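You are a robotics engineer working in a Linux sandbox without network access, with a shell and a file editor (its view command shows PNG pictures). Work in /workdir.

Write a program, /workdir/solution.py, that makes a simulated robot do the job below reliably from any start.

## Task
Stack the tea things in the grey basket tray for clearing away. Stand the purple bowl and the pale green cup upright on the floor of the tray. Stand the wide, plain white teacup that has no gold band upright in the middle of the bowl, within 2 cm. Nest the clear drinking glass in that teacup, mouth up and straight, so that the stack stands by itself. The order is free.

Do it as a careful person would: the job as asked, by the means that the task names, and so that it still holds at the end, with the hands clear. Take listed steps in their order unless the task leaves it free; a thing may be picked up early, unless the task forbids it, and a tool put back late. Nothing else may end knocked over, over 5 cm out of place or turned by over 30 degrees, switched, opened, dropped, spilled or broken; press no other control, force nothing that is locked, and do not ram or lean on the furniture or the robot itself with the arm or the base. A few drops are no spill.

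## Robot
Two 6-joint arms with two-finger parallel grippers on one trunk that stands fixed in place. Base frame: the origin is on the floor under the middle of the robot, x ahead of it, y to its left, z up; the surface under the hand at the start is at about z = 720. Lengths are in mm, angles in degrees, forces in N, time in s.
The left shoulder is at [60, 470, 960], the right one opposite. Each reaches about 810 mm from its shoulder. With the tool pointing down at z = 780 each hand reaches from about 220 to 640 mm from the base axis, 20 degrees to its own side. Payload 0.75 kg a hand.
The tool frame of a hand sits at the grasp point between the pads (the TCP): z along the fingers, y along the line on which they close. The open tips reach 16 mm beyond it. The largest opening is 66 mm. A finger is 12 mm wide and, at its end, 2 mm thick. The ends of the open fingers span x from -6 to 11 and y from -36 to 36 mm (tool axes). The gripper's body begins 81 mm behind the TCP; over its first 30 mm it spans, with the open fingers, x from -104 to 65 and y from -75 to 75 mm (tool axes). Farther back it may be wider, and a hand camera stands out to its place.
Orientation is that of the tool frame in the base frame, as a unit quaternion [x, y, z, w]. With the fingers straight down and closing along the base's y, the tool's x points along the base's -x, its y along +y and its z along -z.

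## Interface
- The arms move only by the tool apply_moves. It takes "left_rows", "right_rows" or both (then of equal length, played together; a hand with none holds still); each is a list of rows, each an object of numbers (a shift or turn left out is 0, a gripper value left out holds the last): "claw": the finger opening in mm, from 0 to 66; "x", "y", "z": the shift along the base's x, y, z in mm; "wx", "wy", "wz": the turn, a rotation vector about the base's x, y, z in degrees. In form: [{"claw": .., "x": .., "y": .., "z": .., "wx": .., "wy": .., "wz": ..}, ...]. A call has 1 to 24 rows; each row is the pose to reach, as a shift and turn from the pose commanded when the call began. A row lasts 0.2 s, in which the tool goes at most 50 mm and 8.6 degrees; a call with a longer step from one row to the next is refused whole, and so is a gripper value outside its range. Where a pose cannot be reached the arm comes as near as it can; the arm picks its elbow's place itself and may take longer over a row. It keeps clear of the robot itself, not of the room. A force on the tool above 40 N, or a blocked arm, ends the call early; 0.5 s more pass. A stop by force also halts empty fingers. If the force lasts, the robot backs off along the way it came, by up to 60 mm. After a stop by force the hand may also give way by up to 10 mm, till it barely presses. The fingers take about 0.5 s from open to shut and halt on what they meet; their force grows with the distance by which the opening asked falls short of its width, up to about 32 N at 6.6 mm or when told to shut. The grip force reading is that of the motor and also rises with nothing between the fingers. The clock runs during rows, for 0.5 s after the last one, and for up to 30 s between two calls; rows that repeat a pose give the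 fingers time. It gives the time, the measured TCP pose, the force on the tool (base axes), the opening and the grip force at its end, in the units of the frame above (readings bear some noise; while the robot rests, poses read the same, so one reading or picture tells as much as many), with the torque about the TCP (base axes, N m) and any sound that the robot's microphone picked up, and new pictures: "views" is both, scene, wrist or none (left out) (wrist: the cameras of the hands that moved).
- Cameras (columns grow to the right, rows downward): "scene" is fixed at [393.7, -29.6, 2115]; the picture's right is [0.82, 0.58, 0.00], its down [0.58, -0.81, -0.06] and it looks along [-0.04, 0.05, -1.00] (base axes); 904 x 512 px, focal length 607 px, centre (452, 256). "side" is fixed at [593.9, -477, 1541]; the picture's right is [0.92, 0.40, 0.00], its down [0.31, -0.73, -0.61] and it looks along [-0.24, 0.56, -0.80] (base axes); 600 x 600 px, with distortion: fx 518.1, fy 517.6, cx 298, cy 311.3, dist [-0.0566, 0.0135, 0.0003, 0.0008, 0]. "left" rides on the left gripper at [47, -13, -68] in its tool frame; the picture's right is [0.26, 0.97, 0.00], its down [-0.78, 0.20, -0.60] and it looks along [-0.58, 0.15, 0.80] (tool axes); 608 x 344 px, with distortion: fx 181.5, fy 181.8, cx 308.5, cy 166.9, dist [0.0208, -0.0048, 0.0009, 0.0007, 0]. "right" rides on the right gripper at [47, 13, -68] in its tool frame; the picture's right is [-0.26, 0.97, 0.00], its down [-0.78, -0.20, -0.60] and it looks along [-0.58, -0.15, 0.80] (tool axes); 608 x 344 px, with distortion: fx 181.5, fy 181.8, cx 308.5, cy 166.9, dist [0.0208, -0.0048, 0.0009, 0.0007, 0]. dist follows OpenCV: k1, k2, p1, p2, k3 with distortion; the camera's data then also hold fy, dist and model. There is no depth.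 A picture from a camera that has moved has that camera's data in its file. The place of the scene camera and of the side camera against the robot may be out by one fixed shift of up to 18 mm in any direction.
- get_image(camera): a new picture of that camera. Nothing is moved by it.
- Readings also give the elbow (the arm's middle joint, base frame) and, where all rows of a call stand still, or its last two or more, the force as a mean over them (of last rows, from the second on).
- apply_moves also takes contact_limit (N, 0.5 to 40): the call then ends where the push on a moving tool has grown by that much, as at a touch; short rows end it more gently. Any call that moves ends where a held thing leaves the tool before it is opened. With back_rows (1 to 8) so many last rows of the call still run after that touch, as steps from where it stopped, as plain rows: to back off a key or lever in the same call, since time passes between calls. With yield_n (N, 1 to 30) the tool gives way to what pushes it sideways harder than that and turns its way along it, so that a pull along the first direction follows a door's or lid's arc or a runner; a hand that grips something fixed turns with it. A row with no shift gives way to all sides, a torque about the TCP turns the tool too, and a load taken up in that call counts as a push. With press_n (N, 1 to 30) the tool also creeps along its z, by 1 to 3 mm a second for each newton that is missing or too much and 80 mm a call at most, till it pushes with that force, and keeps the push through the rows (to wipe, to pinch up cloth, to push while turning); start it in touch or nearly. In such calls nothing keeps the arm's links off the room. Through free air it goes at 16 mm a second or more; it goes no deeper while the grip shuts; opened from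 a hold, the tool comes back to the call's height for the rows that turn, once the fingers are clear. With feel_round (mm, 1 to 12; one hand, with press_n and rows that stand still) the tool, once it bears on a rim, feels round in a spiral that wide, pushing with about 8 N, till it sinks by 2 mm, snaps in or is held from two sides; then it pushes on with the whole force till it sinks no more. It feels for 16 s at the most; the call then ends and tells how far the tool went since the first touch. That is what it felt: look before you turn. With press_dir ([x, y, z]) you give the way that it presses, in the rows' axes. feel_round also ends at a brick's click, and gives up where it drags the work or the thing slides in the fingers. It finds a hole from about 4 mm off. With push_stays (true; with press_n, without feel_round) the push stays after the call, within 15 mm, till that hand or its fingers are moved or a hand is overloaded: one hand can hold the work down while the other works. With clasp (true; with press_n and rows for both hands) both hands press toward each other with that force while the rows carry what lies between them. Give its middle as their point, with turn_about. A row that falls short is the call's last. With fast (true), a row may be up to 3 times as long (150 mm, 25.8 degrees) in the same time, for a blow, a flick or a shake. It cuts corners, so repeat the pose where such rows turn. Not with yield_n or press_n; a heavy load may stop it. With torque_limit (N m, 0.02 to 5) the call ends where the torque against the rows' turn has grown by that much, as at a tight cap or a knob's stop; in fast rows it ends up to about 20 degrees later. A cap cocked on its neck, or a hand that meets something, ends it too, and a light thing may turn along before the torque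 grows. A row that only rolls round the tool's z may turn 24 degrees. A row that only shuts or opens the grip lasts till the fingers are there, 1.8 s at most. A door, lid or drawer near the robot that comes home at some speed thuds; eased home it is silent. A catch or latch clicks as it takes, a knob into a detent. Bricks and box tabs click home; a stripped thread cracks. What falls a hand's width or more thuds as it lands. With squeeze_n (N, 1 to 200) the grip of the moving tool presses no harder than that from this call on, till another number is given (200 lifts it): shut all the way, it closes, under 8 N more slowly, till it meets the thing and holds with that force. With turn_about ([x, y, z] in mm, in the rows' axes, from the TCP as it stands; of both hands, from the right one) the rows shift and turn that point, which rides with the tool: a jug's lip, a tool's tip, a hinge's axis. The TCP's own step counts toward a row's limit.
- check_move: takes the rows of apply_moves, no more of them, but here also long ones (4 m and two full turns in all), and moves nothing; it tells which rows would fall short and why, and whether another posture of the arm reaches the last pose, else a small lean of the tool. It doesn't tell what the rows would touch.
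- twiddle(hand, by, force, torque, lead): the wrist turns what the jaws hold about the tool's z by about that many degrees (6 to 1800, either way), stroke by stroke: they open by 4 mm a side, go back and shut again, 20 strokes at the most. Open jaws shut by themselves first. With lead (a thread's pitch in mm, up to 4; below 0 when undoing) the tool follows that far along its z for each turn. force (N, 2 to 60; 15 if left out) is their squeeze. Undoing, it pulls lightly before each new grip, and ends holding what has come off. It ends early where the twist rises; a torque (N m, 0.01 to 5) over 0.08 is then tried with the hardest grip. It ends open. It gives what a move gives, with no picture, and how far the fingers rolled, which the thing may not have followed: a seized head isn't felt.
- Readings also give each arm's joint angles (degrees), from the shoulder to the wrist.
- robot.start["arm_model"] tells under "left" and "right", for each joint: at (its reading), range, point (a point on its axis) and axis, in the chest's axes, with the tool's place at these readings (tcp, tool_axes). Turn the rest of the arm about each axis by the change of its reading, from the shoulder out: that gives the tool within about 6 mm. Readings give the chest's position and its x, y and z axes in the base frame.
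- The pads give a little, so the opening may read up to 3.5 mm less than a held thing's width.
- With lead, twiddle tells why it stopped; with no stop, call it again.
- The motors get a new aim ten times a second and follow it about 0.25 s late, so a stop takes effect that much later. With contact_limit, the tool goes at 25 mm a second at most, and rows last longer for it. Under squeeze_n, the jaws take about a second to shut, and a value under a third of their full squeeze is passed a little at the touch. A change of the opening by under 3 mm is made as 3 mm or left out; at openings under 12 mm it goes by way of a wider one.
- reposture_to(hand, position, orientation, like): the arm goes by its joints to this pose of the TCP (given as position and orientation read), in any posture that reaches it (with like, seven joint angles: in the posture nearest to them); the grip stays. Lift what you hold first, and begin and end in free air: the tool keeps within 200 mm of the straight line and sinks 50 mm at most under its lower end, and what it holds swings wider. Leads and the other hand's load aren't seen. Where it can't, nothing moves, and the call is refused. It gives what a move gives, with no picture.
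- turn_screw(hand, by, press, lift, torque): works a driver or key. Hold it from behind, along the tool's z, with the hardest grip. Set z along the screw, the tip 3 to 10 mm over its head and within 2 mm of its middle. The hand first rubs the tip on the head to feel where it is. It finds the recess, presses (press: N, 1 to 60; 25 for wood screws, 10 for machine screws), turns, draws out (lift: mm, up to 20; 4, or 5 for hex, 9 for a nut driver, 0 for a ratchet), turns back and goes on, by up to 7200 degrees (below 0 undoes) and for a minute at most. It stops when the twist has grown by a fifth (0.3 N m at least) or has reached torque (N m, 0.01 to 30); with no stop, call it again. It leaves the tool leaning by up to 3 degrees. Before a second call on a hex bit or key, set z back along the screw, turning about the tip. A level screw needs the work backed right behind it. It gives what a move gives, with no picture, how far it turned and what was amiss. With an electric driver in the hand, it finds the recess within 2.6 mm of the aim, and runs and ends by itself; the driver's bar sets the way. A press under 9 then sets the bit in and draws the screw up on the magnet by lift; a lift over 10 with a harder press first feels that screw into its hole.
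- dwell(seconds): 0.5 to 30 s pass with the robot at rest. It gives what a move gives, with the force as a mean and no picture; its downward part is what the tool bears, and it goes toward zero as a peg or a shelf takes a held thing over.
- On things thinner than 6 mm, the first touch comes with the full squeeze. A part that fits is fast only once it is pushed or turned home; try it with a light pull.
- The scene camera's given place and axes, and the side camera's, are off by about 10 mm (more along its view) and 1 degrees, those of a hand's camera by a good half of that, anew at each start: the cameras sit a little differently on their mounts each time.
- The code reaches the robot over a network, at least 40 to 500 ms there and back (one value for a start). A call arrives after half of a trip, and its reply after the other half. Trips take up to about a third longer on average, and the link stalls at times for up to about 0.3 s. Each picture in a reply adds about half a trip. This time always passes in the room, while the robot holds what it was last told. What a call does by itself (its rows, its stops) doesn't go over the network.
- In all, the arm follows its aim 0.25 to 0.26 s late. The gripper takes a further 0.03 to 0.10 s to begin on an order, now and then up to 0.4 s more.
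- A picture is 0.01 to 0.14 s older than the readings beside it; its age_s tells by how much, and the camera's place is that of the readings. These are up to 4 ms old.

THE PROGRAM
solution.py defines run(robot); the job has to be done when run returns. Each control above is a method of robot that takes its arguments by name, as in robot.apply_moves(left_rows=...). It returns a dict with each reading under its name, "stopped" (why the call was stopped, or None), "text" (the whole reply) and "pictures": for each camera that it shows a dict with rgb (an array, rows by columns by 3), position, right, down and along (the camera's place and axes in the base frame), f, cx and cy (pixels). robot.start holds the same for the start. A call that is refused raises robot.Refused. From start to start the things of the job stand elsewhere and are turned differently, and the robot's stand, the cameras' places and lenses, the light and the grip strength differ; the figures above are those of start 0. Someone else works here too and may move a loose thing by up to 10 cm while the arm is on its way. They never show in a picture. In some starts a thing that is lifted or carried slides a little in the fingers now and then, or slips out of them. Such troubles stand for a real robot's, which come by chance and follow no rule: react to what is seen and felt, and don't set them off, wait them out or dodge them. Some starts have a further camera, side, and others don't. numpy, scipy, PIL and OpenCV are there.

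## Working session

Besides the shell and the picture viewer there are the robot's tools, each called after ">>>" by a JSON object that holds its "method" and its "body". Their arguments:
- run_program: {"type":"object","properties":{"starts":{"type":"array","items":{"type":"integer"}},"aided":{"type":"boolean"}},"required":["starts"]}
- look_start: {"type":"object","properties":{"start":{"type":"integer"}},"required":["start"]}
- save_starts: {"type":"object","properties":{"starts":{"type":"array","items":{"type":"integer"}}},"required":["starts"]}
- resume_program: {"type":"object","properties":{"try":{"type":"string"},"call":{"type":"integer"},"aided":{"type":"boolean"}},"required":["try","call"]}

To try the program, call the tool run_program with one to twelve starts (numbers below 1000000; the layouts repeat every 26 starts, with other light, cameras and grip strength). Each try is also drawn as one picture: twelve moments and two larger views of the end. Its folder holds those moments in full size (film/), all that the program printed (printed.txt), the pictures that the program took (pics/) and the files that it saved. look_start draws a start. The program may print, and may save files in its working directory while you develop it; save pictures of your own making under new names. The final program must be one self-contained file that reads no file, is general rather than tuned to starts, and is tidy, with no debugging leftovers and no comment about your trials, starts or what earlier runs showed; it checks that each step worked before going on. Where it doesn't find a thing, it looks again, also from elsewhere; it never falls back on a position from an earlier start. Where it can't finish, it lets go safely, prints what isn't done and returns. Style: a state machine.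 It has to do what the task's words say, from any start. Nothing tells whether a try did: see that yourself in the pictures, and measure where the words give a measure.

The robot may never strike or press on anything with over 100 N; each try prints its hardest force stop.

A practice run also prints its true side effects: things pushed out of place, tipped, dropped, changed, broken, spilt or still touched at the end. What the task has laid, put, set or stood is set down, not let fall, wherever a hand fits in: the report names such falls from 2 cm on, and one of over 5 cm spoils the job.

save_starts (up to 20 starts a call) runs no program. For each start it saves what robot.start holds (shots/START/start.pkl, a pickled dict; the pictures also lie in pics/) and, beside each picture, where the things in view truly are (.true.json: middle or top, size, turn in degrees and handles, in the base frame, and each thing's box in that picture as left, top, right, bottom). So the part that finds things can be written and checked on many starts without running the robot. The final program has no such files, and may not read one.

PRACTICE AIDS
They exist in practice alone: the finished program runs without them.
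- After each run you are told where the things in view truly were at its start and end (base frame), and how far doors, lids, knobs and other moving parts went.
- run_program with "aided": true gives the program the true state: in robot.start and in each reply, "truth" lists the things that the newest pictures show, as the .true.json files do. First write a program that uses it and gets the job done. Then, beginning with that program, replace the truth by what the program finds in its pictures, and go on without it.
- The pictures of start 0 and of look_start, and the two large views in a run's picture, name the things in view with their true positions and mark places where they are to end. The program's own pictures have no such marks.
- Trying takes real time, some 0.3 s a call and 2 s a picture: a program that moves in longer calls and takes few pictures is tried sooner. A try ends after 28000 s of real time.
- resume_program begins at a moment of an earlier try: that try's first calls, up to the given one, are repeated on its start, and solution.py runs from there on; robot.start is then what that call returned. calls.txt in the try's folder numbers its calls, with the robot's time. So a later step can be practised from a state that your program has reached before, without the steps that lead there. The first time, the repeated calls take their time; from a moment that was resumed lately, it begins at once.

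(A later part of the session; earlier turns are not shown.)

>>> {"method": "run_program", "body": {"starts": [3,60,59,52,38,56], "aided": true}}

```text
start 3: the program ran to its end; ended at 246 s after 104 calls; force stops 0; side effects: none; picture: runs/016_start3/film.png
truly, at the start (base frame, mm): purple plastic bowl middle [340.0, 277.0, 760.0], turned -121.0 degrees; grey basket tray top [376.0, -15.0, 723.0], turned -94.0 degrees; gold-banded cup middle [435.0, -254.0, 755.0], turned -90.0 degrees; teacup middle [520.0, 228.0, 751.0], turned -90.0 degrees; purple tub top [340.0, 277.0, 724.0], turned -121.0 degrees; drinking glass middle [320.0, -240.0, 774.0], turned -90.0 degrees; teacup top [520.0, 240.0, 727.0], turned -90.0 degrees; grey basket tray middle [376.0, -15.0, 754.0], turned -94.0 degrees; pink tea box lid middle [520.0, -405.0, 765.0], turned 25.0 degrees; small paper scrap middle [654.0, -23.0, 721.0], its own corners [[649.0, -12.0, 721.0], [649.0, -34.0, 721.0], [659.0, -34.0, 721.0], [659.0, -12.0, 720.0]], 100% lying open; pink tea box middle [520.0, -405.0, 743.0], turned 25.0 degrees
truly, at the end (base frame, mm): purple plastic bowl middle [310.0, 0.0, 763.0], turned -102.0 degrees; grey basket tray top [376.0, -15.0, 723.0], turned -94.0 degrees; gold-banded cup middle [459.0, -71.0, 758.0], turned 34.0 degrees; teacup middle [520.0, 228.0, 751.0], turned -90.0 degrees; purple tub top [310.0, 0.0, 727.0], turned -102.0 degrees; drinking glass middle [320.0, -240.0, 774.0], turned -90.0 degrees; teacup top [520.0, 240.0, 727.0], turned -90.0 degrees; left zip lip middle [231.0, -595.0, 723.0], turned -86.0 degrees; clear zip bag middle [298.0, -650.0, 727.0]; pink tea box lid middle [520.0, -405.0, 765.0],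 turned 25.0 degrees; middle zip lip middle [235.0, -655.0, 723.0], turned -86.0 degrees; pink tea box middle [520.0, -405.0, 743.0], turned 25.0 degrees; pink sugar box lid middle [565.0, -500.0, 765.0], turned 28.0 degrees; right zip lip middle [239.0, -714.0, 723.0], turned -86.0 degrees; bag clip catch middle [505.0, -572.0, 725.0], turned to -0.0 degrees (shut 0.0, open 35.0); bag clip arm middle [482.0, -614.0, 725.0], turned to 0.0 degrees (shut 0.0, open 70.0)
truly, parts that move: bag clip catch turns from 0 (shut) to 35 (open) degrees: -0 at the start, -0 to -0 on the way, -0 at the end; bag clip arm turns from 0 (shut) to 70 (open) degrees: 0 at the start, 0 to 0 on the way, 0 at the end
approach: no grip on the white teacup will do
approach: no grip on the white teacup will do
approach: no grip on the white teacup will do
approach: no grip on the white teacup will do
approach: no grip on the white teacup will do
approach: no grip on the white teacup will do
approach: no grip on the white teacup will do
Not done: the white teacup does not stand in the purple bowl.
Not done: the drinking glass does not stand in the white teacup.

start 60: the program ran to its end; ended at 221 s after 102 calls; force stops 0; side effects: none; picture: runs/016_start60/film.png
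truly, at the start (base frame, mm): purple plastic bowl middle [364.0, 344.0, 760.0], turned 4.0 degrees; grey basket tray top [400.0, 2.0, 723.0], turned 88.0 degrees; gold-banded cup middle [435.0, -254.0, 755.0], turned -90.0 degrees; teacup middle [520.0, 228.0, 751.0], turned -90.0 degrees; purple tub top [364.0, 344.0, 724.0], turned 4.0 degrees; drinking glass middle [320.0, -240.0, 774.0], turned -90.0 degrees; teacup top [520.0, 240.0, 727.0], turned -90.0 degrees; grey basket tray middle [400.0, 2.0, 754.0], turned 88.0 degrees; paper napkin middle [627.0, 404.0, 725.0], its own corners [[582.0, 457.0, 724.0], [599.0, 340.0, 725.0], [672.0, 350.0, 725.0], [656.0, 467.0, 725.0]], 100% lying open; paper napkin middle [630.0, 407.0, 724.0], its own corners [[587.0, 462.0, 724.0], [599.0, 344.0, 724.0], [673.0, 352.0, 724.0], [660.0, 469.0, 724.0]], 100% lying open; paper napkin middle [636.0, 399.0, 724.0], its own corners [[599.0, 458.0, 724.0], [599.0, 340.0, 724.0], [673.0, 340.0, 724.0], [673.0, 458.0, 724.0]], 100% lying open
truly, at the end (base frame, mm): purple plastic bowl middle [341.0, 0.0, 763.0], turned 5.0 degrees; grey basket tray top [400.0, 2.0, 723.0], turned 88.0 degrees; gold-banded cup middle [486.0, -52.0, 758.0], turned 44.0 degrees; teacup middle [520.0, 228.0, 751.0], turned -90.0 degrees; purple tub top [341.0, 0.0, 727.0], turned 5.0 degrees; drinking glass middle [320.0, -240.0, 774.0], turned -90.0 degrees; teacup top [520.0, 240.0, 727.0], turned -90.0 degrees; left zip lip middle [231.0, -595.0, 723.0], turned -86.0 degrees; clear zip bag middle [298.0, -650.0, 727.0]; pink tea box lid middle [520.0, -405.0, 765.0], turned 25.0 degrees; middle zip lip middle [235.0, -655.0, 723.0], turned -86.0 degrees; pink tea box middle [520.0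, -405.0, 743.0], turned 25.0 degrees; pink sugar box lid middle [565.0, -500.0, 765.0], turned 28.0 degrees; right zip lip middle [239.0, -714.0, 723.0], turned -86.0 degrees; pink sugar box middle [565.0, -500.0, 743.0], turned 28.0 degrees
truly, parts that move: bag clip arm turns from 0 (shut) to 70 (open) degrees: 0 at the start, 0 to 0 on the way, 0 at the end; bag clip catch turns from 0 (shut) to 35 (open) degrees: -0 at the start, -0 to -0 on the way, -0 at the end
approach: no grip on the white teacup will do
approach: no grip on the white teacup will do
approach: no grip on the white teacup will do
approach: no grip on the white teacup will do
approach: no grip on the white teacup will do
approach: no grip on the white teacup will do
approach: no grip on the white teacup will do
Not done: the white teacup does not stand in the purple bowl.
Not done: the drinking glass does not stand in the white teacup.

start 59: the program ran to its end; ended at 230 s after 103 calls; force stops 0; side effects: none; picture: runs/016_start59/film.png
truly, at the start (base frame, mm): purple plastic bowl middle [319.0, 280.0, 760.0], turned -168.0 degrees; grey basket tray top [453.0, -52.0, 723.0], turned 93.0 degrees; gold-banded cup middle [435.0, -304.0, 755.0], turned -90.0 degrees; teacup middle [520.0, 178.0, 751.0], turned -90.0 degrees; purple tub top [319.0, 280.0, 724.0], turned -168.0 degrees; drinking glass middle [320.0, -290.0, 774.0], turned -90.0 degrees; teacup top [520.0, 190.0, 727.0], turned -90.0 degrees; grey basket tray middle [453.0, -52.0, 754.0], turned 93.0 degrees
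truly, at the end (base frame, mm): purple plastic bowl middle [388.0, -27.0, 763.0], turned 58.0 degrees; grey basket tray top [453.0, -52.0, 723.0], turned 93.0 degrees; gold-banded cup middle [527.0, -100.0, 758.0], turned 31.0 degrees; teacup middle [520.0, 178.0, 751.0], turned -90.0 degrees; purple tub top [388.0, -27.0, 727.0], turned 58.0 degrees; drinking glass middle [320.0, -290.0, 774.0], turned -90.0 degrees; teacup top [520.0, 190.0, 727.0], turned -90.0 degrees; left zip lip middle [231.0, -645.0, 723.0], turned -86.0 degrees; pink tea box lid middle [520.0, -455.0, 765.0], turned 25.0 degrees; pink tea box middle [520.0, -455.0, 743.0], turned 25.0 degrees; clear zip bag middle [298.0, -700.0, 727.0]; middle zip lip middle [235.0, -705.0, 723.0], turned -86.0 degrees; pink sugar box lid middle [565.0, -550.0, 765.0], turned 28.0 degrees; bag clip catch middle [505.0, -622.0, 725.0], turned to -0.0 degrees (shut 0.0, open 35.0); bag clip arm middle [482.0, -664.0, 725.0], turned to 0.0 degrees (shut 0.0, open 70.0); pink sugar box middle [565.0, -550.0, 743.0], turned 28.0 degrees
truly, parts that move: bag clip catch turns from 0 (shut) to 35 (open) degrees: -0 at the start, -0 to -0 on the way, -0 at the end; bag clip arm turns from 0 (shut) to 70 (open) degrees: 0 at the start, 0 to 0 on the way, 0 at the end
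approach: no grip on the white teacup will do
approach: no grip on the white teacup will do
approach: no grip on the white teacup will do
approach: no grip on the white teacup will do
approach: no grip on the white teacup will do
approach: no grip on the white teacup will do
approach: no grip on the white teacup will do
Not done: the white teacup does not stand in the purple bowl.
Not done: the drinking glass does not stand in the white teacup.

start 52: the program ran to its end; ended at 245 s after 101 calls; force stops 0; side effects: none; picture: runs/016_start52/film.png
truly, at the start (base frame, mm): purple plastic bowl middle [323.0, 320.0, 760.0], turned -24.0 degrees; grey basket tray top [441.0, -38.0, 723.0], turned -91.0 degrees; gold-banded cup middle [435.0, -304.0, 755.0], turned -90.0 degrees; teacup middle [520.0, 178.0, 751.0], turned -90.0 degrees; purple tub top [323.0, 320.0, 724.0], turned -24.0 degrees; drinking glass middle [320.0, -290.0, 774.0], turned -90.0 degrees; teacup top [520.0, 190.0, 727.0], turned -90.0 degrees; grey basket tray middle [441.0, -38.0, 754.0], turned -91.0 degrees
truly, at the end (base frame, mm): purple plastic bowl middle [383.0, -15.0, 763.0], turned 97.0 degrees; grey basket tray top [441.0, -38.0, 723.0], turned -91.0 degrees; gold-banded cup middle [518.0, -90.0, 758.0], turned 36.0 degrees; teacup middle [520.0, 178.0, 751.0], turned -90.0 degrees; purple tub top [383.0, -15.0, 727.0], turned 97.0 degrees; drinking glass middle [320.0, -290.0, 774.0], turned -90.0 degrees; teacup top [520.0, 190.0, 727.0], turned -90.0 degrees; pink tea box lid middle [520.0, -455.0, 765.0], turned 25.0 degrees; left zip lip middle [231.0, -645.0, 723.0], turned -86.0 degrees; pink tea box middle [520.0, -455.0, 743.0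], turned 25.0 degrees; clear zip bag middle [298.0, -700.0, 727.0]; middle zip lip middle [235.0, -705.0, 723.0], turned -86.0 degrees; pink sugar box lid middle [565.0, -550.0, 765.0], turned 28.0 degrees; pink sugar box middle [565.0, -550.0, 743.0], turned 28.0 degrees; right zip lip middle [239.0, -764.0, 723.0], turned -86.0 degrees
truly, parts that move: bag clip arm turns from 0 (shut) to 70 (open) degrees: 0 at the start, 0 to 0 on the way, 0 at the end; bag clip catch turns from 0 (shut) to 35 (open) degrees: -0 at the start, -0 to -0 on the way, -0 at the end
approach: no grip on the white teacup will do
approach: no grip on the white teacup will do
approach: no grip on the white teacup will do
approach: no grip on the white teacup will do
approach: no grip on the white teacup will do
approach: no grip on the white teacup will do
approach: no grip on the white teacup will do
Not done: the white teacup does not stand in the purple bowl.
Not done: the drinking glass does not stand in the white teacup.

start 38: the program ran to its end; ended at 222 s after 101 calls; force stops 0; side effects: none; picture: runs/016_start38/film.png
truly, at the start (base frame, mm): purple plastic bowl middle [360.0, 211.0, 760.0], turned -89.0 degrees; grey basket tray top [440.0, -50.0, 723.0], turned -90.0 degrees; gold-banded cup middle [435.0, -304.0, 755.0], turned -90.0 degrees; teacup middle [520.0, 178.0, 751.0], turned -90.0 degrees; purple tub top [360.0, 211.0, 724.0], turned -89.0 degrees; drinking glass middle [320.0, -290.0, 774.0], turned -90.0 degrees; teacup top [520.0, 190.0, 727.0], turned -90.0 degrees; grey basket tray middle [440.0, -50.0, 754.0], turned -90.0 degrees
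truly, at the end (base frame, mm): purple plastic bowl middle [376.0, -29.0, 763.0], turned -3.0 degrees; grey basket tray top [440.0, -50.0, 723.0], turned -90.0 degrees; gold-banded cup middle [520.0, -98.0, 758.0], turned 30.0 degrees; teacup middle [520.0, 178.0, 751.0], turned -90.0 degrees; purple tub top [376.0, -29.0, 727.0], turned -3.0 degrees; drinking glass middle [320.0, -290.0, 774.0], turned -90.0 degrees; teacup top [520.0, 190.0, 727.0], turned -90.0 degrees; pink tea box lid middle [520.0, -455.0, 765.0], turned 25.0 degrees; left zip lip middle [231.0, -645.0, 723.0], turned -86.0 degrees; pink tea box middle [520.0, -455.0, 743.0], turned 25.0 degrees; clear zip bag middle [298.0, -700.0, 727.0]; middle zip lip middle [235.0, -705.0, 723.0], turned -86.0 degrees; pink sugar box lid middle [565.0, -550.0, 765.0], turned 28.0 degrees; pink sugar box middle [565.0, -550.0, 743.0], turned 28.0 degrees; yellow bag clip middle [483.0, -669.0, 725.0], turned 62.0 degrees; right zip lip middle [239.0, -764.0, 723.0], turned -86.0 degrees
truly, parts that move: bag clip arm turns from 0 (shut) to 70 (open) degrees: 0 at the start, 0 to 0 on the way, 0 at the end; bag clip catch turns from 0 (shut) to 35 (open) degrees: -0 at the start, -0 to -0 on the way, -0 at the end
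approach: no grip on the white teacup will do
approach: no grip on the white teacup will do
approach: no grip on the white teacup will do
approach: no grip on the white teacup will do
approach: no grip on the white teacup will do
approach: no grip on the white teacup will do
approach: no grip on the white teacup will do
Not done: the white teacup does not stand in the purple bowl.
Not done: the drinking glass does not stand in the white teacup.

start 56: the program ran to its end; ended at 273 s after 107 calls; force stops 0; side effects: none; picture: runs/016_start56/film.png
truly, at the start (base frame, mm): purple plastic bowl middle [314.0, 345.0, 760.0], turned -143.0 degrees; grey basket tray top [413.0, -83.0, 723.0], turned 82.0 degrees; gold-banded cup middle [435.0, -304.0, 755.0], turned -90.0 degrees; teacup middle [520.0, 178.0, 751.0], turned -90.0 degrees; purple tub top [314.0, 345.0, 724.0], turned -143.0 degrees; drinking glass middle [320.0, -290.0, 774.0], turned -90.0 degrees; teacup top [520.0, 190.0, 727.0], turned -90.0 degrees; grey basket tray middle [413.0, -83.0, 754.0], turned 82.0 degrees; small paper scrap middle [654.0, -73.0, 721.0], its own corners [[649.0, -62.0, 721.0], [649.0, -84.0, 721.0], [659.0, -84.0, 721.0], [659.0, -62.0, 720.0]], 100% lying open; paper napkin middle [627.0, 354.0, 725.0], its own corners [[582.0, 407.0, 724.0], [599.0, 290.0, 725.0], [672.0, 300.0, 725.0], [656.0, 417.0, 725.0]], 100% lying open; paper napkin middle [630.0, 357.0, 724.0], its own corners [[587.0, 412.0, 724.0], [599.0, 294.0, 724.0], [673.0, 302.0, 724.0], [660.0, 419.0, 724.0]], 100% lying open; paper napkin middle [636.0, 349.0, 724.0], its own corners [[599.0, 408.0, 724.0], [599.0, 290.0, 724.0], [673.0, 290.0, 724.0], [673.0, 408.0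, 724.0]], 100% lying open
truly, at the end (base frame, mm): purple plastic bowl middle [351.0, -52.0, 763.0], turned -23.0 degrees; grey basket tray top [413.0, -83.0, 723.0], turned 82.0 degrees; gold-banded cup middle [466.0, -151.0, 758.0], turned -147.0 degrees; teacup middle [520.0, 178.0, 751.0], turned -90.0 degrees; purple tub top [351.0, -52.0, 727.0], turned -23.0 degrees; drinking glass middle [320.0, -290.0, 774.0], turned -90.0 degrees; teacup top [520.0, 190.0, 727.0], turned -90.0 degrees; pink tea box lid middle [520.0, -455.0, 765.0], turned 25.0 degrees; left zip lip middle [231.0, -645.0, 723.0], turned -86.0 degrees; pink tea box middle [520.0, -455.0, 743.0], turned 25.0 degrees; clear zip bag middle [298.0, -700.0, 727.0]; middle zip lip middle [235.0, -705.0, 723.0], turned -86.0 degrees; pink sugar box lid middle [565.0, -550.0, 765.0], turned 28.0 degrees; bag clip catch middle [505.0, -622.0, 725.0], turned to -0.0 degrees (shut 0.0, open 35.0); bag clip arm middle [482.0, -663.0, 725.0], turned to 0.0 degrees (shut 0.0, open 70.0); pink sugar box middle [565.0, -550.0, 743.0], turned 28.0 degrees
truly, parts that move: bag clip catch turns from 0 (shut) to 35 (open) degrees: -0 at the start, -0 to -0 on the way, -0 at the end; bag clip arm turns from 0 (shut) to 70 (open) degrees: 0 at the start, 0 to 0 on the way, 0 at the end
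approach: no grip on the white teacup will do
approach: no grip on the white teacup will do
approach: no grip on the white teacup will do
approach: no grip on the white teacup will do
approach: no grip on the white teacup will do
approach: no grip on the white teacup will do
approach: no grip on the white teacup will do
Not done: the white teacup does not stand in the purple bowl.
Not done: the drinking glass does not stand in the white teacup.
```

```bash
cd /workdir && ls && wc -l src/*.py && cat src/p1_geometry.py src/p2*.py
```

```text
ba.py
cands.pkl
cap.py
devtools.py
e1.py
e2.py
e3.py
e4.py
e5.py
e6.py
e7.py
ed.py
exp_head.py
f1.py
f2.py
f3.py
f3a.txt
f3b.txt
fing.pkl
fitdev.py
geo.py
kin.py
lg.py
lg2.py
lib.py
mk.py
mont.py
noside.py
old
ov.py
pics
replay.py
runs
shot.py
shots
sl.py
snap.py
solution.py
src
st.py
start0
t1.py
t10.py
t11.py
t12.py
t2.py
t3.py
t4.py
t5.py
t6.py
t7.py
t8.py
t9.py
v
views.pkl
views2.pkl
  174 src/p1_geometry.py
  102 src/p2_shapes.py
  301 src/p3_vision.py
   85 src/p4_scan.py
  162 src/p5_arm.py
  235 src/p6_world.py
  125 src/p7_plan.py
  323 src/p8_job.py
 1507 total
"""Stack the tea things in the tray.

Each vessel is found by its rim, fitted to the pictures' edges, pinched by its wall and set down under
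the eye of the hand's camera. The same fits tell how far the arms' readings and the cameras are out.
Lengths are in mm and angles in degrees.
"""
from functools import lru_cache
from itertools import product

import cv2
import numpy as np
from scipy.ndimage import map_coordinates, maximum_filter
from scipy.spatial.distance import cdist
from scipy.spatial.transform import Rotation

RAD = np.pi / 180
UP = np.array([0.0, 0.0, 1.0])
DOWN = np.diag([-1.0, 1.0, -1.0])
TABLE_Z = 720.0
CLEAR_Z = 885.0
HANDS = {"left": 1, "right": -1}


class Trouble(Exception):
    """A step has not worked."""


# ---------------------------------------------------------------- geometry

def turn(vector):
    """Rotation matrix of a rotation vector in degrees."""
    return cv2.Rodrigues(np.asarray(vector, float) * RAD)[0]


def turn_of(matrix):
    return Rotation.from_matrix(matrix).as_rotvec(degrees=True)


def unit(v):
    return v / (np.linalg.norm(v, axis=-1, keepdims=True) + 1e-12)


def heading(degrees):
    return np.array([np.cos(degrees * RAD), np.sin(degrees * RAD), 0.0])


def bearing(v):
    return np.arctan2(v[1], v[0]) / RAD


def wrap(degrees):
    return (degrees + 180.0) % 360.0 - 180.0


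def between(a, b, count):
    share = np.linspace(0, 1, count).reshape((-1,) + (1,) * np.ndim(a))
    return a + share * (b - a)


def squared(matrix):
    """The rotation nearest to a matrix of rounded axes."""
    u, _, vt = np.linalg.svd(matrix)
    return u @ vt


class Pose:
    """A rigid placement: p is its origin, the columns of R are its axes."""

    def __init__(self, p, R=None):
        self.p = np.array(p, float)
        self.R = np.eye(3) if R is None else np.array(R, float)

    @classmethod
    def of(cls, numbers):
        """From x, y, z, lean about x, lean about y and yaw."""
        return cls(numbers[:3], turn([numbers[3], numbers[4], 0]) @ turn(UP * numbers[5]))

    def numbers(self):
        return np.r_[self.p, self.lean()[:2], bearing(self.upright().R[:, 0])]

    def rates(self):
        """The shift and the turn that go with each of this pose's numbers, as columns."""
        numbers = self.numbers()
        return np.transpose([self.error_to(Pose.of(numbers + step / 10)) * 10 for step in np.eye(6)])

    def lean(self):
        """The rotation vector that takes the vertical to this pose's z."""
        return unit(np.cross(UP, self.R[:, 2])) * np.arccos(np.clip(self.R[2, 2], -1, 1)) / RAD

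    def tilt(self):
        return np.linalg.norm(self.lean())

    def upright(self):
        return Pose(self.p, turn(-self.lean()) @ self.R)

    def __matmul__(self, other):
        return Pose(self.p + self.R @ other.p, self.R @ other.R)

    def inverse(self):
        return Pose(-self.R.T @ self.p, self.R.T)

    def out(self, points):
        return points @ self.R.T + self.p

    def into(self, points):
        return (points - self.p) @ self.R

    def shifted(self, shift):
        return Pose(self.p + shift, self.R)

    def at_height(self, z):
        return Pose([self.p[0], self.p[1], z], self.R)

    def error_to(self, other):
        """The shift and the turn that take this pose to another."""
        return np.r_[other.p - self.p, turn_of(other.R @ self.R.T)]


class Chain:
    """The kinematics of one arm, from the robot's own arm model."""

    def __init__(self, model, chest):
        self.used = [i for i, axis in enumerate(model["axis"]) if np.linalg.norm(axis) > 0.5]
        self.at = np.array(model["at"])[self.used]
        self.range = np.array(model["range"])[self.used]
        self.points = chest.out(np.array(model["point"])[self.used])
        self.axes = unit(np.array(model["axis"])[self.used]) @ chest.R.T
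        self.tool = chest @ Pose(model["tcp"], squared(np.array(model["tool_axes"]).T))
        self.shoulder, elbow, wrist = self.points[[1, 2, 4]]
        self.reach = np.linalg.norm(elbow - self.shoulder) + np.linalg.norm(wrist - elbow)
        self.wrist = self.tool.into(wrist)

    def forward(self, joints):
        """The tool's pose, and its shift and turn for each degree of each joint."""
        R, t, points, axes = np.eye(3), np.zeros(3), [], []
        for point, axis, angle in zip(self.points, self.axes, joints - self.at):
            points.append(R @ point + t)
            axes.append(R @ axis)
            step = turn(axis * angle)
            t, R = t + R @ (point - step @ point), R @ step
        tool = Pose(t, R) @ self.tool
        return tool, np.hstack([np.cross(axes, tool.p - points) * RAD, axes]).T

    def inverse(self, pose):
        """The joints that reach a pose with the elbow up, or None."""
        if np.linalg.norm(pose.out(self.wrist) - self.shoulder) > self.reach:
            return None
        joints = self.at.copy()
        for free in (5, 6):
            for _ in range(25):
                tool, jacobian = self.forward(joints)
                error = tool.error_to(pose)
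                if free == 5:
                    error[3:] = np.cross(tool.R[:, 2], pose.R[:, 2]) / RAD
                    jacobian[3:] -= np.outer(tool.R[:, 2], tool.R[:, 2] @ jacobian[3:])
                if np.abs(error).max() < (1.0 if free == 5 else 0.02):
                    break
                step = np.linalg.lstsq(jacobian[:, :free], error, rcond=1e-4)[0]
                joints[:free] += step * min(1.0, 30 / np.abs(step).max())
            else:
                return None
            if free == 5:
                joints[5] += turn_of(pose.R @ tool.R.T) @ self.forward(joints)[1][3:, 5]
        return wrap(joints)

    def follow(self, joints, poses):
        """The joints along a way of poses that starts near the given joints."""
        track = []
        for pose in poses:
            for _ in range(2):
                tool, jacobian = self.forward(joints)
                joints = joints + np.clip(np.linalg.lstsq(jacobian, tool.error_to(pose), rcond=1e-3)[0], -15, 15)
            track.append(joints)
        return np.array(track)


# ------------------------------------------------------------------ shapes

class Shape:
    """An open vessel: rings of (radius, height) from the rim down, round a point or a rectangle.

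    seat: how high over its foot a thing stands in it. handle: how far its handle reaches along its x.
    pinch: the radius and the lean of its wall at the rim, and how deep the fingers take it.
    looks: the lowest and highest contrast to what is round it, greenness and blueness.
    """

    STEPS = 72

    def __init__(self, label, rings, seat=0, core=(0, 0), handle=0, flange=0, channel="light",
                 pinch=None, looks=None):
        self.label, self.seat, self.handle, self.flange = label, seat, handle, flange
        self.channel, self.pinch, self.looks = channel, pinch, looks
        self.rings, self.core = np.array(rings, float), np.array(core, float)
        self.radius, self.height = self.rings[0]
        self.clear = channel == "clear"
        self.least_support = 0.42 if self.clear else 0.5
        self.points = np.vstack([self.ring(*ring) for ring in self.rings])
        corners = self.rings - [1.5, 0]
        if flange:
            corners = np.insert(corners, 1, corners[0] - [flange, 0], 0)
        self.profile = between(corners[:-1], corners[1:], 24).reshape(-1, 2)
        arc = np.linspace(-100, 100, 14 if handle else 0) * RAD
        self.handle_points = np.c_[self.radius + (handle - self.radius - 3) * np.cos(arc), 0 * arc,
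                                   self.height - 24 + 18 * np.sin(arc)]

    def ring(self, radius, height, steps=STEPS):
        angles = (np.arange(steps) + 0.5) * 2 * np.pi / steps
        spokes = np.c_[np.cos(angles), np.sin(angles)]
        return np.c_[spokes * radius + np.sign(spokes) * self.core, np.full(steps, height)]

    def spread(self, points):
        """How far points in the shape's own frame lie from its axis or core."""
        return np.linalg.norm(np.maximum(np.abs(points[..., :2]) - self.core, 0), axis=-1)

    def radius_at(self, height):
        return np.interp(height, self.rings[::-1, 1], self.rings[::-1, 0])

    def gap(self, points, wall=True):
        """The least room between points in the shape's own frame and its wall or handle."""
        near = points[(points[:, 2] < self.height + 20) & (self.spread(points) < self.radius + 50)]
        gaps = [20.0]
        if len(near) and wall:
            gaps.append(cdist(np.c_[self.spread(near), near[:, 2]], self.profile).min() - 1.5)
        if len(near) and self.handle:
            gaps.append(cdist(near, self.handle_points).min() - 5)
        return min(gaps)

    def grip(self, azimuth, flip, pitch):
        """The tool's pose in the shape's own frame with the wall between the fingers."""
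        radius, lean, depth = self.pinch
        spoke = heading(azimuth)
        axes = turn(np.cross(UP, spoke) * lean) @ turn(UP * (azimuth - 90 * flip)) @ DOWN @ turn([0, pitch, 0])
        rim = Pose(spoke * radius + UP * self.height, axes)
        return rim @ Pose([-FINGER_MIDDLE, 0, depth * (1 - abs(pitch) / 60)])


SHAPES = {
    "tray": Shape("grey tray", [(39, 67.5), (23, 3)], seat=3, core=(97, 137.3)),
    "bowl": Shape("purple bowl", [(88, 78), (62.8, 0)], seat=4, flange=7, channel="purple",
                  pinch=(82.4, 17, 18), looks=[(-9, 9), (-9, -0.1), (0.3, 9)]),
    "teacup": Shape("white teacup", [(44, 61), (41.6, 40), (38.8, 25), (30.4, 12), (22.6, 0)],
                    seat=10, handle=69, pinch=(42, 8, 18), looks=[(0, 9), (-0.1, 0.05), (-0.2, 0.15)]),
    "cup": Shape("pale green cup", [(33.7, 69.5), (31.6, 8), (24.6, 0)], handle=62,
                 pinch=(31.7, 1, 18), looks=[(-0.2, 9), (0.05, 0.2), (-0.35, 0)]),
    "glass": Shape("drinking glass", [(35.8, 107.7), (27.3, 0)], channel="clear",
                   pinch=(34, 4.5, 22), looks=[(-0.8, 0.4), (-0.15, 0.15), (-0.3, 0.3)]),
}

# One finger, as x, distance outward from its pad, and z: its two convex parts and its tip's outline.
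FINGER = [
    np.array([(7, 0, 16), (7, 3, 16), (-2, 0, 16), (-2, 3, 16),
              (19, 4, -38), (19, 25, -38), (-21, 4, -38), (-21, 22, -38)], float),
    np.array([(20, 4, -36), (20, 24, -36), (27, 6, -48), (27, 27, -48), (22, 7, -62), (22, 27, -62),
              (-21, 4, -38), (-30, 7, -62), (-30, 27, -62)], float),
]
FINGER_TIP = np.array([(14.4, 18.5, -20), (7.1, 3.2, 16), (7.1, 0, 16), (-2.2, 0, 16), (-15.2, 3.5, -20)])
FINGER_MIDDLE = 2.4
HAND_CAMERA = np.array([47.0, 0.0, -68.0])


def on_finger(points, opening, side):
    return (points + [0, opening / 2, 0]) * [1, side, 1]


def hull_points(corners):
    first, second = np.triu_indices(len(corners), 1)
    return between(corners[first], corners[second], 10).reshape(-1, 3)


@lru_cache(maxsize=None)
def hand_points(opening):
    """Points all over the fingers, the camera and the front of the gripper's body."""
    camera = np.array([(x, y, -55) for x in (30, 70) for y in (-35, 35)], float)
    body = np.array([(x, y, -81) for x in (-104, 65) for y in (-75, 75)], float)
    fingers = [on_finger(hull_points(part), opening, side) for part in FINGER for side in (-1, 1)]
    return np.vstack(fingers + [hull_points(camera), hull_points(body)])
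```

```bash
cd /workdir && cat src/p3*.py src/p4*.py
```

```text
# ------------------------------------------------------------------ vision

class Belief:
    """One Gaussian over named blocks of unknowns: mounts, joint offsets and the things' poses."""

    def __init__(self):
        self.mean, self.cov, self.slot = np.zeros(0), np.zeros((0, 0)), {}

    def __getitem__(self, name):
        return self.mean[self.slot[name]]

    def set(self, name, mean, sigma):
        if name not in self.slot:
            self.slot[name] = slice(len(self.mean), len(self.mean) + len(sigma))
            self.mean = np.pad(self.mean, (0, len(sigma)))
            self.cov = np.pad(self.cov, (0, len(sigma)))
        slot = self.slot[name]
        self.mean[slot] = mean
        self.cov[slot, :] = self.cov[:, slot] = 0
        self.loosen(name, sigma)

    def loosen(self, name, sigma):
        """Add doubt: one sigma for each unknown, or a matrix whose columns are independent errors."""
        root = np.diag(sigma) if np.ndim(sigma) == 1 else sigma
        self.cov[self.slot[name], self.slot[name]] += root @ root.T

    def save(self):
        return self.mean.copy(), self.cov.copy()

    def restore(self, saved):
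        self.mean, self.cov = saved[0].copy(), saved[1].copy()


class View:
    """One picture and the camera that took it."""

    def __init__(self, name, picture):
        self.name = name
        rgb = picture["rgb"].astype(np.float32)
        self.size = np.array(rgb.shape[1::-1])
        self.focal = np.array([picture["f"], picture.get("fy", picture["f"])])
        self.centre = np.array([picture["cx"], picture["cy"]])
        self.dist = np.array(picture.get("dist", np.zeros(5)), float)
        axes = np.array([picture["right"], picture["down"], picture["along"]], float).T
        self.given = self.pose = Pose(picture["position"], squared(axes))
        self.hidden = np.zeros(rgb.shape[:2], np.uint8)
        self.rgb = cv2.GaussianBlur(rgb, (0, 0), 0.7)
        light, purple = self.rgb.mean(2), self.rgb[..., 2] - self.rgb[..., 1]
        self.channels = {"light": self.rgb[..., 1], "purple": purple + 0.15 * light, "dark": -light,
                         "clear": 100 * np.log(light + 20)}

    def place(self, belief):
        """Put the camera where the belief has it; gives its shift and turn for each unknown."""
        error = belief[self.name]
        self.pose = Pose(self.given.p + error[:3], turn(error[3:]) @ self.given.R)
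        jacobian = np.zeros((6, len(belief.mean)))
        jacobian[:, belief.slot[self.name]] = np.eye(6)
        return jacobian

    def project(self, points):
        local = self.pose.into(points)
        flat = local[..., :2] / np.maximum(local[..., 2:], 1e-3)
        x, y = flat[..., 0], flat[..., 1]
        k1, k2, p1, p2, _ = self.dist
        r2 = np.minimum(x * x + y * y, 5.0)
        gain = 1 + k1 * r2 + k2 * r2 * r2
        bent = np.stack([x * gain + 2 * p1 * x * y + p2 * (r2 + 2 * x * x),
                         y * gain + 2 * p2 * x * y + p1 * (r2 + 2 * y * y)], -1)
        return np.clip(bent * self.focal + self.centre, -9000, 9000)

    def shows(self, pixels):
        inside = ((pixels > 3) & (pixels < self.size - 4)).all(-1)
        index = np.where(inside[..., None], pixels + 0.5, 0).astype(int)
        return inside & (self.hidden[index[..., 1], index[..., 0]] == 0)

    def sample(self, image, pixels):
        return map_coordinates(image, [pixels[..., 1], pixels[..., 0]], order=1, mode="nearest")

    def scale(self, point):
        """Pixels for each mm at a point."""
        return self.focal[0] / np.linalg.norm(point - self.pose.p)

    def overlooks(self, points):
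        """Which points the camera looks down on steeply enough to make out a rim."""
        rays = self.pose.p - points
        return np.linalg.norm(rays[..., :2], axis=-1) < 1.45 * rays[..., 2]

    def colours(self, points):
        """The logarithms of the colours at those of the points that are in view, darkest first."""
        pixels = self.project(points)
        columns, rows = (pixels[self.shows(pixels)] + 0.5).astype(int).T
        colours = np.log(self.rgb[rows, columns] + 5)
        return colours[np.argsort(colours.sum(1))]


class HandView(View):
    """A picture from a hand's camera, whose place follows from the arm's joints."""

    def __init__(self, arm, picture):
        super().__init__(arm.name, picture)
        self.arm, self.joints, self.opening = arm, arm.joints(), arm.opening()
        self.mount = arm.chain.forward(self.joints)[0].inverse() @ self.given

    def place(self, belief):
        self.tool, moves = self.arm.true_pose(self.joints)
        error = belief[self.name + " mount"]
        self.pose = self.tool @ Pose(self.mount.p + error[:3], turn(error[3:]) @ self.mount.R)
        lever = lever_arm(self.pose.p - self.tool.p)
        jacobian = np.zeros((6, len(belief.mean)))
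        jacobian[:, belief.slot[self.name + " joints"]] = lever @ moves
        jacobian[:, belief.slot[self.name + " play"]] = lever
        jacobian[:, belief.slot[self.name + " mount"]] = np.kron(np.eye(2), self.tool.R)
        return jacobian

    def finger_points(self, points, side):
        return self.tool.out(on_finger(points, self.opening, side))

    def hide_fingers(self, margin):
        self.hidden[:] = 0
        for side in (-1, 1):
            for part in FINGER:
                pixels = self.project(self.finger_points(hull_points(part), side)).astype(np.int32)
                cv2.fillConvexPoly(self.hidden, cv2.convexHull(pixels), 1)
        self.hidden = cv2.dilate(self.hidden, np.ones((2 * margin + 1,) * 2, np.uint8))


def lever_arm(offset):
    """What a body's shift and turn at one point come to at a point that lies offset from it."""
    lever = np.eye(6)
    lever[:3, 3:] = np.cross(np.eye(3), offset).T * RAD
    return lever


class Edges:
    """Points on a model's outline as one camera should see them, with their outward normals."""

    SPACING = 4.0

    def __init__(self, view, channel, starts, ends, keep=None, reach=np.inf):
        self.view, self.channel, self.reach = view, channel, reach
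        counts = np.maximum(1, np.linalg.norm(ends - starts, axis=1).astype(int))
        segment = np.repeat(np.arange(len(counts)), counts)
        share = np.concatenate([(np.arange(n) + 0.5) / n for n in counts])
        along = (ends - starts)[segment]
        points = starts[segment] + along * share[:, None]
        pixels = view.project(points)
        strides = np.minimum(np.linalg.norm(np.diff(pixels, axis=0), axis=1), self.SPACING)
        chosen = np.r_[True, np.diff(np.r_[0, np.cumsum(strides)] // self.SPACING) > 0]
        chosen &= view.shows(pixels)
        if keep is not None and chosen.any():
            chosen[chosen] = keep(points[chosen])
        self.points, self.pixels = points[chosen], pixels[chosen]
        self.tangents = unit(view.project(self.points + 0.2 * unit(along[chosen])) - self.pixels)
        self.normals = np.c_[-self.tangents[:, 1], self.tangents[:, 0]]
        self.slopes = np.stack([view.project(self.points + 0.1 * step) - self.pixels
                                for step in np.eye(3)], -1) * 10

    def flow(self, centre):
        """Each point's way in the picture for a shift of the model and a turn about a centre."""
        turning = np.cross((self.points - centre)[:, None], self.slopes) * RAD
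        return np.concatenate([self.slopes, turning], -1)

    def find(self, reach):
        """For each point the best falling edge along its normal: offset in pixels and strength.

        In the clear channel an edge may fall or rise.
        """
        reach = min(reach, self.reach)
        steps = np.arange(-reach - 1.5, reach + 1.6, 0.5)
        pixels = self.pixels[:, None] + self.normals[:, None] * steps[:, None]
        image = self.view.channels[self.channel]
        values = sum(self.view.sample(image, pixels + self.tangents[:, None] * aside)
                     for aside in (-1.5, 0, 1.5)) / 3
        fall, steps = (values[:, :-4] - values[:, 4:]) / 2, steps[3:-3]
        if self.channel == "clear":
            fall = np.abs(fall)
        before, here, after = fall[:, :-2], fall[:, 1:-1], fall[:, 2:]
        peaks = np.where((here >= before) & (here > after), here, 0)
        best = np.argmax(np.sqrt(np.maximum(peaks, 0)) * np.exp(-0.6 * (steps / reach) ** 2), 1)
        rows = np.arange(len(best))
        before, here, after = before[rows, best], here[rows, best], after[rows, best]
        finer = 0.25 * (after - before) / np.maximum(2 * here - before - after, 1e-3)
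        return steps[best] + np.clip(finer, -0.5, 0.5), peaks[rows, best]


def blocked(eye, points, shape, pose, margin=2.5):
    """Which of the points the wall of another vessel hides from the eye."""
    eye, points = pose.into(eye), pose.into(points)
    low = np.clip(points[:, 2], 0, None)
    heights = between(np.full(len(points), shape.height + margin), low, 6)
    rays = eye + (points - eye) * ((heights - eye[2]) / (points[:, 2] - eye[2]))[..., None]
    gaps = shape.spread(rays) - shape.radius_at(heights)
    return (low < shape.height + margin) & (gaps.min(0) < margin) & (gaps.max(0) > -margin)


def outline(view, channel, shape, pose, others):
    """The silhouette of a vessel, without what other vessels hide and without its handle.

    A clear vessel shows both edges of its rim all round as well; they are sought close by, to tell them apart.
    """
    points = pose.out(shape.points)
    depth = np.maximum(view.pose.p[2] - points[:, 2:], 1.0)
    plan = 1000 * (points[:, :2] - view.pose.p[:2]) / depth
    first = cv2.convexHull(plan.astype(np.float32), returnPoints=False)[:, 0]
    second = np.roll(first, -1)
    wanted = np.ones(len(first), bool)
    if shape.flange:
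        wanted = first // shape.STEPS == second // shape.STEPS
    rims = []
    if shape.clear:
        wanted = np.maximum(first, second) >= shape.STEPS
        rims = [pose.out(shape.ring(shape.radius - wall, shape.height)) for wall in (0, 2.5)]
    starts = np.vstack([points[first[wanted]]] + rims)
    ends = np.vstack([points[second[wanted]]] + [np.roll(rim, -1, 0) for rim in rims])

    def keep(candidates):
        seen = np.ones(len(candidates), bool)
        for other in others:
            seen &= ~blocked(view.pose.p, candidates, *other)
        if shape.handle:
            gaps = cdist(view.project(candidates), view.project(pose.out(shape.handle_points))).min(1)
            seen &= gaps > 6 * view.scale(pose.p)
        return seen

    return Edges(view, channel, starts, ends, keep, 3 if shape.clear else np.inf)


class Sighting:
    """What one fit made of one model: its points in view, and the share that lie on an edge."""

    def __init__(self, edges):
        offsets, strengths = edges.find(3)
        self.count = len(offsets)
        self.support = np.mean((np.abs(offsets) < 1.3) & (strengths > 3)) if self.count else 0.0

    def good(self, support):
        return self.count >= 12 and self.support >= support


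def fit(belief, models, noise=1.5):
    """Move the belief till the models lie on the picture's edges; gives a Sighting for each.

    models() gives, for the belief as it stands, a dict of (edges, flow), flow being each point's way
    in the picture for each unknown.
    """
    prior, information = belief.mean.copy(), np.linalg.inv(belief.cov)
    search(belief, models, prior, information)
    for reach in (7, 5, 3, 2, 2):
        normal, pull = information.copy(), information @ (prior - belief.mean)
        for edges, flow in models().values():
            offsets, strengths = edges.find(reach)
            rows = np.einsum("nk,nkj->nj", edges.normals, flow)
            weights = np.clip(strengths / 6 - 0.3, 0, 1) / (1 + (offsets / (0.3 * reach)) ** 2) / noise ** 2
            normal += rows.T @ (rows * weights[:, None])
            pull += rows.T @ (weights * offsets)
        belief.mean += np.linalg.solve(normal, pull)
    cov = np.linalg.inv(normal)
    belief.cov = (cov + cov.T) / 2
    return {name: Sighting(edges) for name, (edges, _) in models().items()}


def search(belief, models, prior, information):
    """Draw guesses from the belief, ever closer round the best one, to land near the right edges."""
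    random = np.random.default_rng(0)
    root = np.linalg.cholesky(belief.cov)
    scale = 1.2
    while True:
        parts = [(edges, flow[::3] @ root) for edges, flow in models().values() if len(flow)]
        if not parts:
            return
        doubt = scale * max(np.median(np.linalg.norm(flow, axis=(1, 2))) for _, flow in parts)
        if doubt < 1.8:
            return
        flows = np.vstack([flow.reshape(-1, len(prior)) for _, flow in parts])
        _, sizes, ways = np.linalg.svd(flows, full_matrices=False)
        ways = ways[sizes > 1e-2 * sizes[0]]
        draws = scale * random.standard_normal((1500, len(ways))) @ ways
        draws[0] = 0
        off = belief.mean - prior + draws @ root.T
        score = -0.5 * np.einsum("ki,ki->k", off @ information, off)
        blur = float(np.clip(doubt / 5, 1.2, 5))
        for edges, flow in parts:
            pixels = edges.pixels[::3] + np.einsum("nij,kj->kni", flow, draws, optimize=True)
            score += edge_evidence(edges.view, edges.channel, pixels, edges.normals[::3], blur).sum(1)
        belief.mean += root @ draws[np.argmax(score)]
        scale *= 0.55


def edge_evidence(view, channel, pixels, normals, blur):
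    """From -1 to 1, how much the picture has an edge across each normal within about blur pixels."""
    image = view.channels[channel]
    if channel != "clear":
        smooth, step = cv2.GaussianBlur(image, (0, 0), blur), normals * blur
        return np.clip((view.sample(smooth, pixels - step) - view.sample(smooth, pixels + step)) / 25, -0.3, 1)
    down, right = np.gradient(image)
    doubled = (right + 1j * down) ** 2 / (right ** 2 + down ** 2 + 16)
    wanted = (normals[:, 0] + 1j * normals[:, 1]) ** 2
    return 1.5 * sum(view.sample(cv2.GaussianBlur(part(doubled), (0, 0), 0.7 * blur), pixels) * part(wanted)
                     for part in (np.real, np.imag))


# --------------------------------------------------------- table-wide scan

PITCH = 2.5
GRID = np.stack(np.meshgrid(np.arange(150, 860, PITCH), np.arange(-620, 620, PITCH), indexing="ij"), -1)


def plan_edges(view, z):
    """A picture laid flat on the level z: its edges as doubled angles, and where it shows anything."""
    level = np.dstack([GRID, np.full(GRID.shape[:2], z)])
    pixels = view.project(level).astype(np.float32)
    plan = cv2.remap(np.log(view.rgb + 15), pixels, None, cv2.INTER_LINEAR)
    slope = np.gradient(plan, axis=0) + 1j * np.gradient(plan, axis=1)
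    field = (slope ** 2).mean(2) / ((np.abs(slope) ** 2).mean(2) + 0.04 ** 2)
    shown = view.shows(pixels) & view.overlooks(level)
    return field * shown, shown


def rim_stencil(shape, yaw):
    """The edges that a vessel's rim should make in such a plan."""
    cells = int((np.linalg.norm(shape.core) + shape.radius) / PITCH) + 3
    steps = np.arange(-cells, cells + 1) * PITCH
    own = (steps[:, None] + 1j * steps) * np.exp(-1j * yaw * RAD)
    spoke = (own.real - np.clip(own.real, -shape.core[0], shape.core[0])
             + 1j * (own.imag - np.clip(own.imag, -shape.core[1], shape.core[1])))
    weight = np.exp(-0.5 * ((np.abs(spoke) - shape.radius + 1) / 1.8) ** 2)
    return weight / weight.sum() * np.exp(2j * (np.angle(spoke) + yaw * RAD))


def correlate(image, stencil):
    return cv2.filter2D(image.astype(np.float32), -1, stencil, borderType=cv2.BORDER_CONSTANT)


def scan(views, shape, count):
    """The likeliest places of a vessel's rim over the whole table, as (score, pose)."""
    plans = [plan_edges(view, TABLE_Z + shape.height) for view in views]
    yaws = np.arange(0, 180, 3) if shape.core.any() else [0]
    scores = []
    for yaw in yaws:
        stencil = rim_stencil(shape, yaw)
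        matches = [correlate(field.real, stencil.real) + correlate(field.imag, stencil.imag)
                   for field, _ in plans]
        seen = correlate(sum(shown for _, shown in plans), np.abs(stencil))
        scores.append(sum(0.3 * match + 0.7 * maximum_filter(match, 3) for match in matches) / (seen + 0.3))
    best, turned = np.max(scores, 0), np.argmax(scores, 0)
    peaks = np.argwhere((best == maximum_filter(best, 13)) & (best > 0.1))
    peaks = sorted(map(tuple, peaks), key=lambda cell: -best[cell])[:count]
    return [(best[cell], Pose(np.r_[GRID[cell], TABLE_Z], turn(UP * yaws[turned[cell]]))) for cell in peaks]


def scan_fallen(views, shape, centre, count):
    """The likeliest poses of a vessel that lies on its side near a point, as (score, pose)."""
    shifts, found = np.array(list(product(range(-138, 139, 6), range(-138, 139, 6), [0])), float), []
    for tilt, way in product((58, 86), range(0, 360, 15)):
        axes = turn(heading(way) * tilt)
        points = shape.points @ axes.T
        pose = Pose(np.r_[centre[:2] - points[:, :2].mean(0), TABLE_Z - points[:, 2].min()], axes)
        scores = np.zeros(len(shifts))
        for view in views:
            edges = outline(view, shape.channel, shape, pose, [])
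            some = slice(None, None, len(edges.points) // 30 + 1)
            pixels = view.project(edges.points[some] + shifts[:, None])
            evidence = edge_evidence(view, shape.channel, pixels, edges.normals[some], 2) * view.shows(pixels)
            scores += evidence.sum(1) / (evidence.shape[1] + 3) / len(views)
        found.append((scores.max(), pose.shifted(shifts[np.argmax(scores)])))
    return sorted(found, key=lambda entry: -entry[0])[:count]


def with_handle(views, shape, pose):
    """A vessel's pose, spun about its axis to where a handle stands out light beside it."""
    options = [pose @ Pose(np.zeros(3), turn(UP * yaw)) for yaw in range(0, 360, 4)]
    points = np.array([option.out(shape.handle_points[1:-1]) for option in options])
    total, count = 0, 8
    for view in views:
        body = np.zeros_like(view.hidden)
        cv2.fillConvexPoly(body, cv2.convexHull(view.project(pose.out(shape.points)).astype(np.int32)), 1)
        pixels = view.project(points)
        aside = unit(np.gradient(pixels, axis=1))[..., ::-1] * [-1, 1] * 12 * view.scale(pose.p)
        rails = np.array([pixels, pixels - aside, pixels + aside])
        free = view.shows(rails).all(0) & (view.sample(cv2.dilate(body, None), pixels) == 0)
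        light = view.sample(view.channels["clear"], rails)
        total += (np.clip((light[0] - light[1:].max(0)) / 25, -0.3, 1) * free).sum(1)
        count += free.sum(1)
    return options[np.argmax(total / count - (points[..., 2].min(1) < TABLE_Z - 5))]
```

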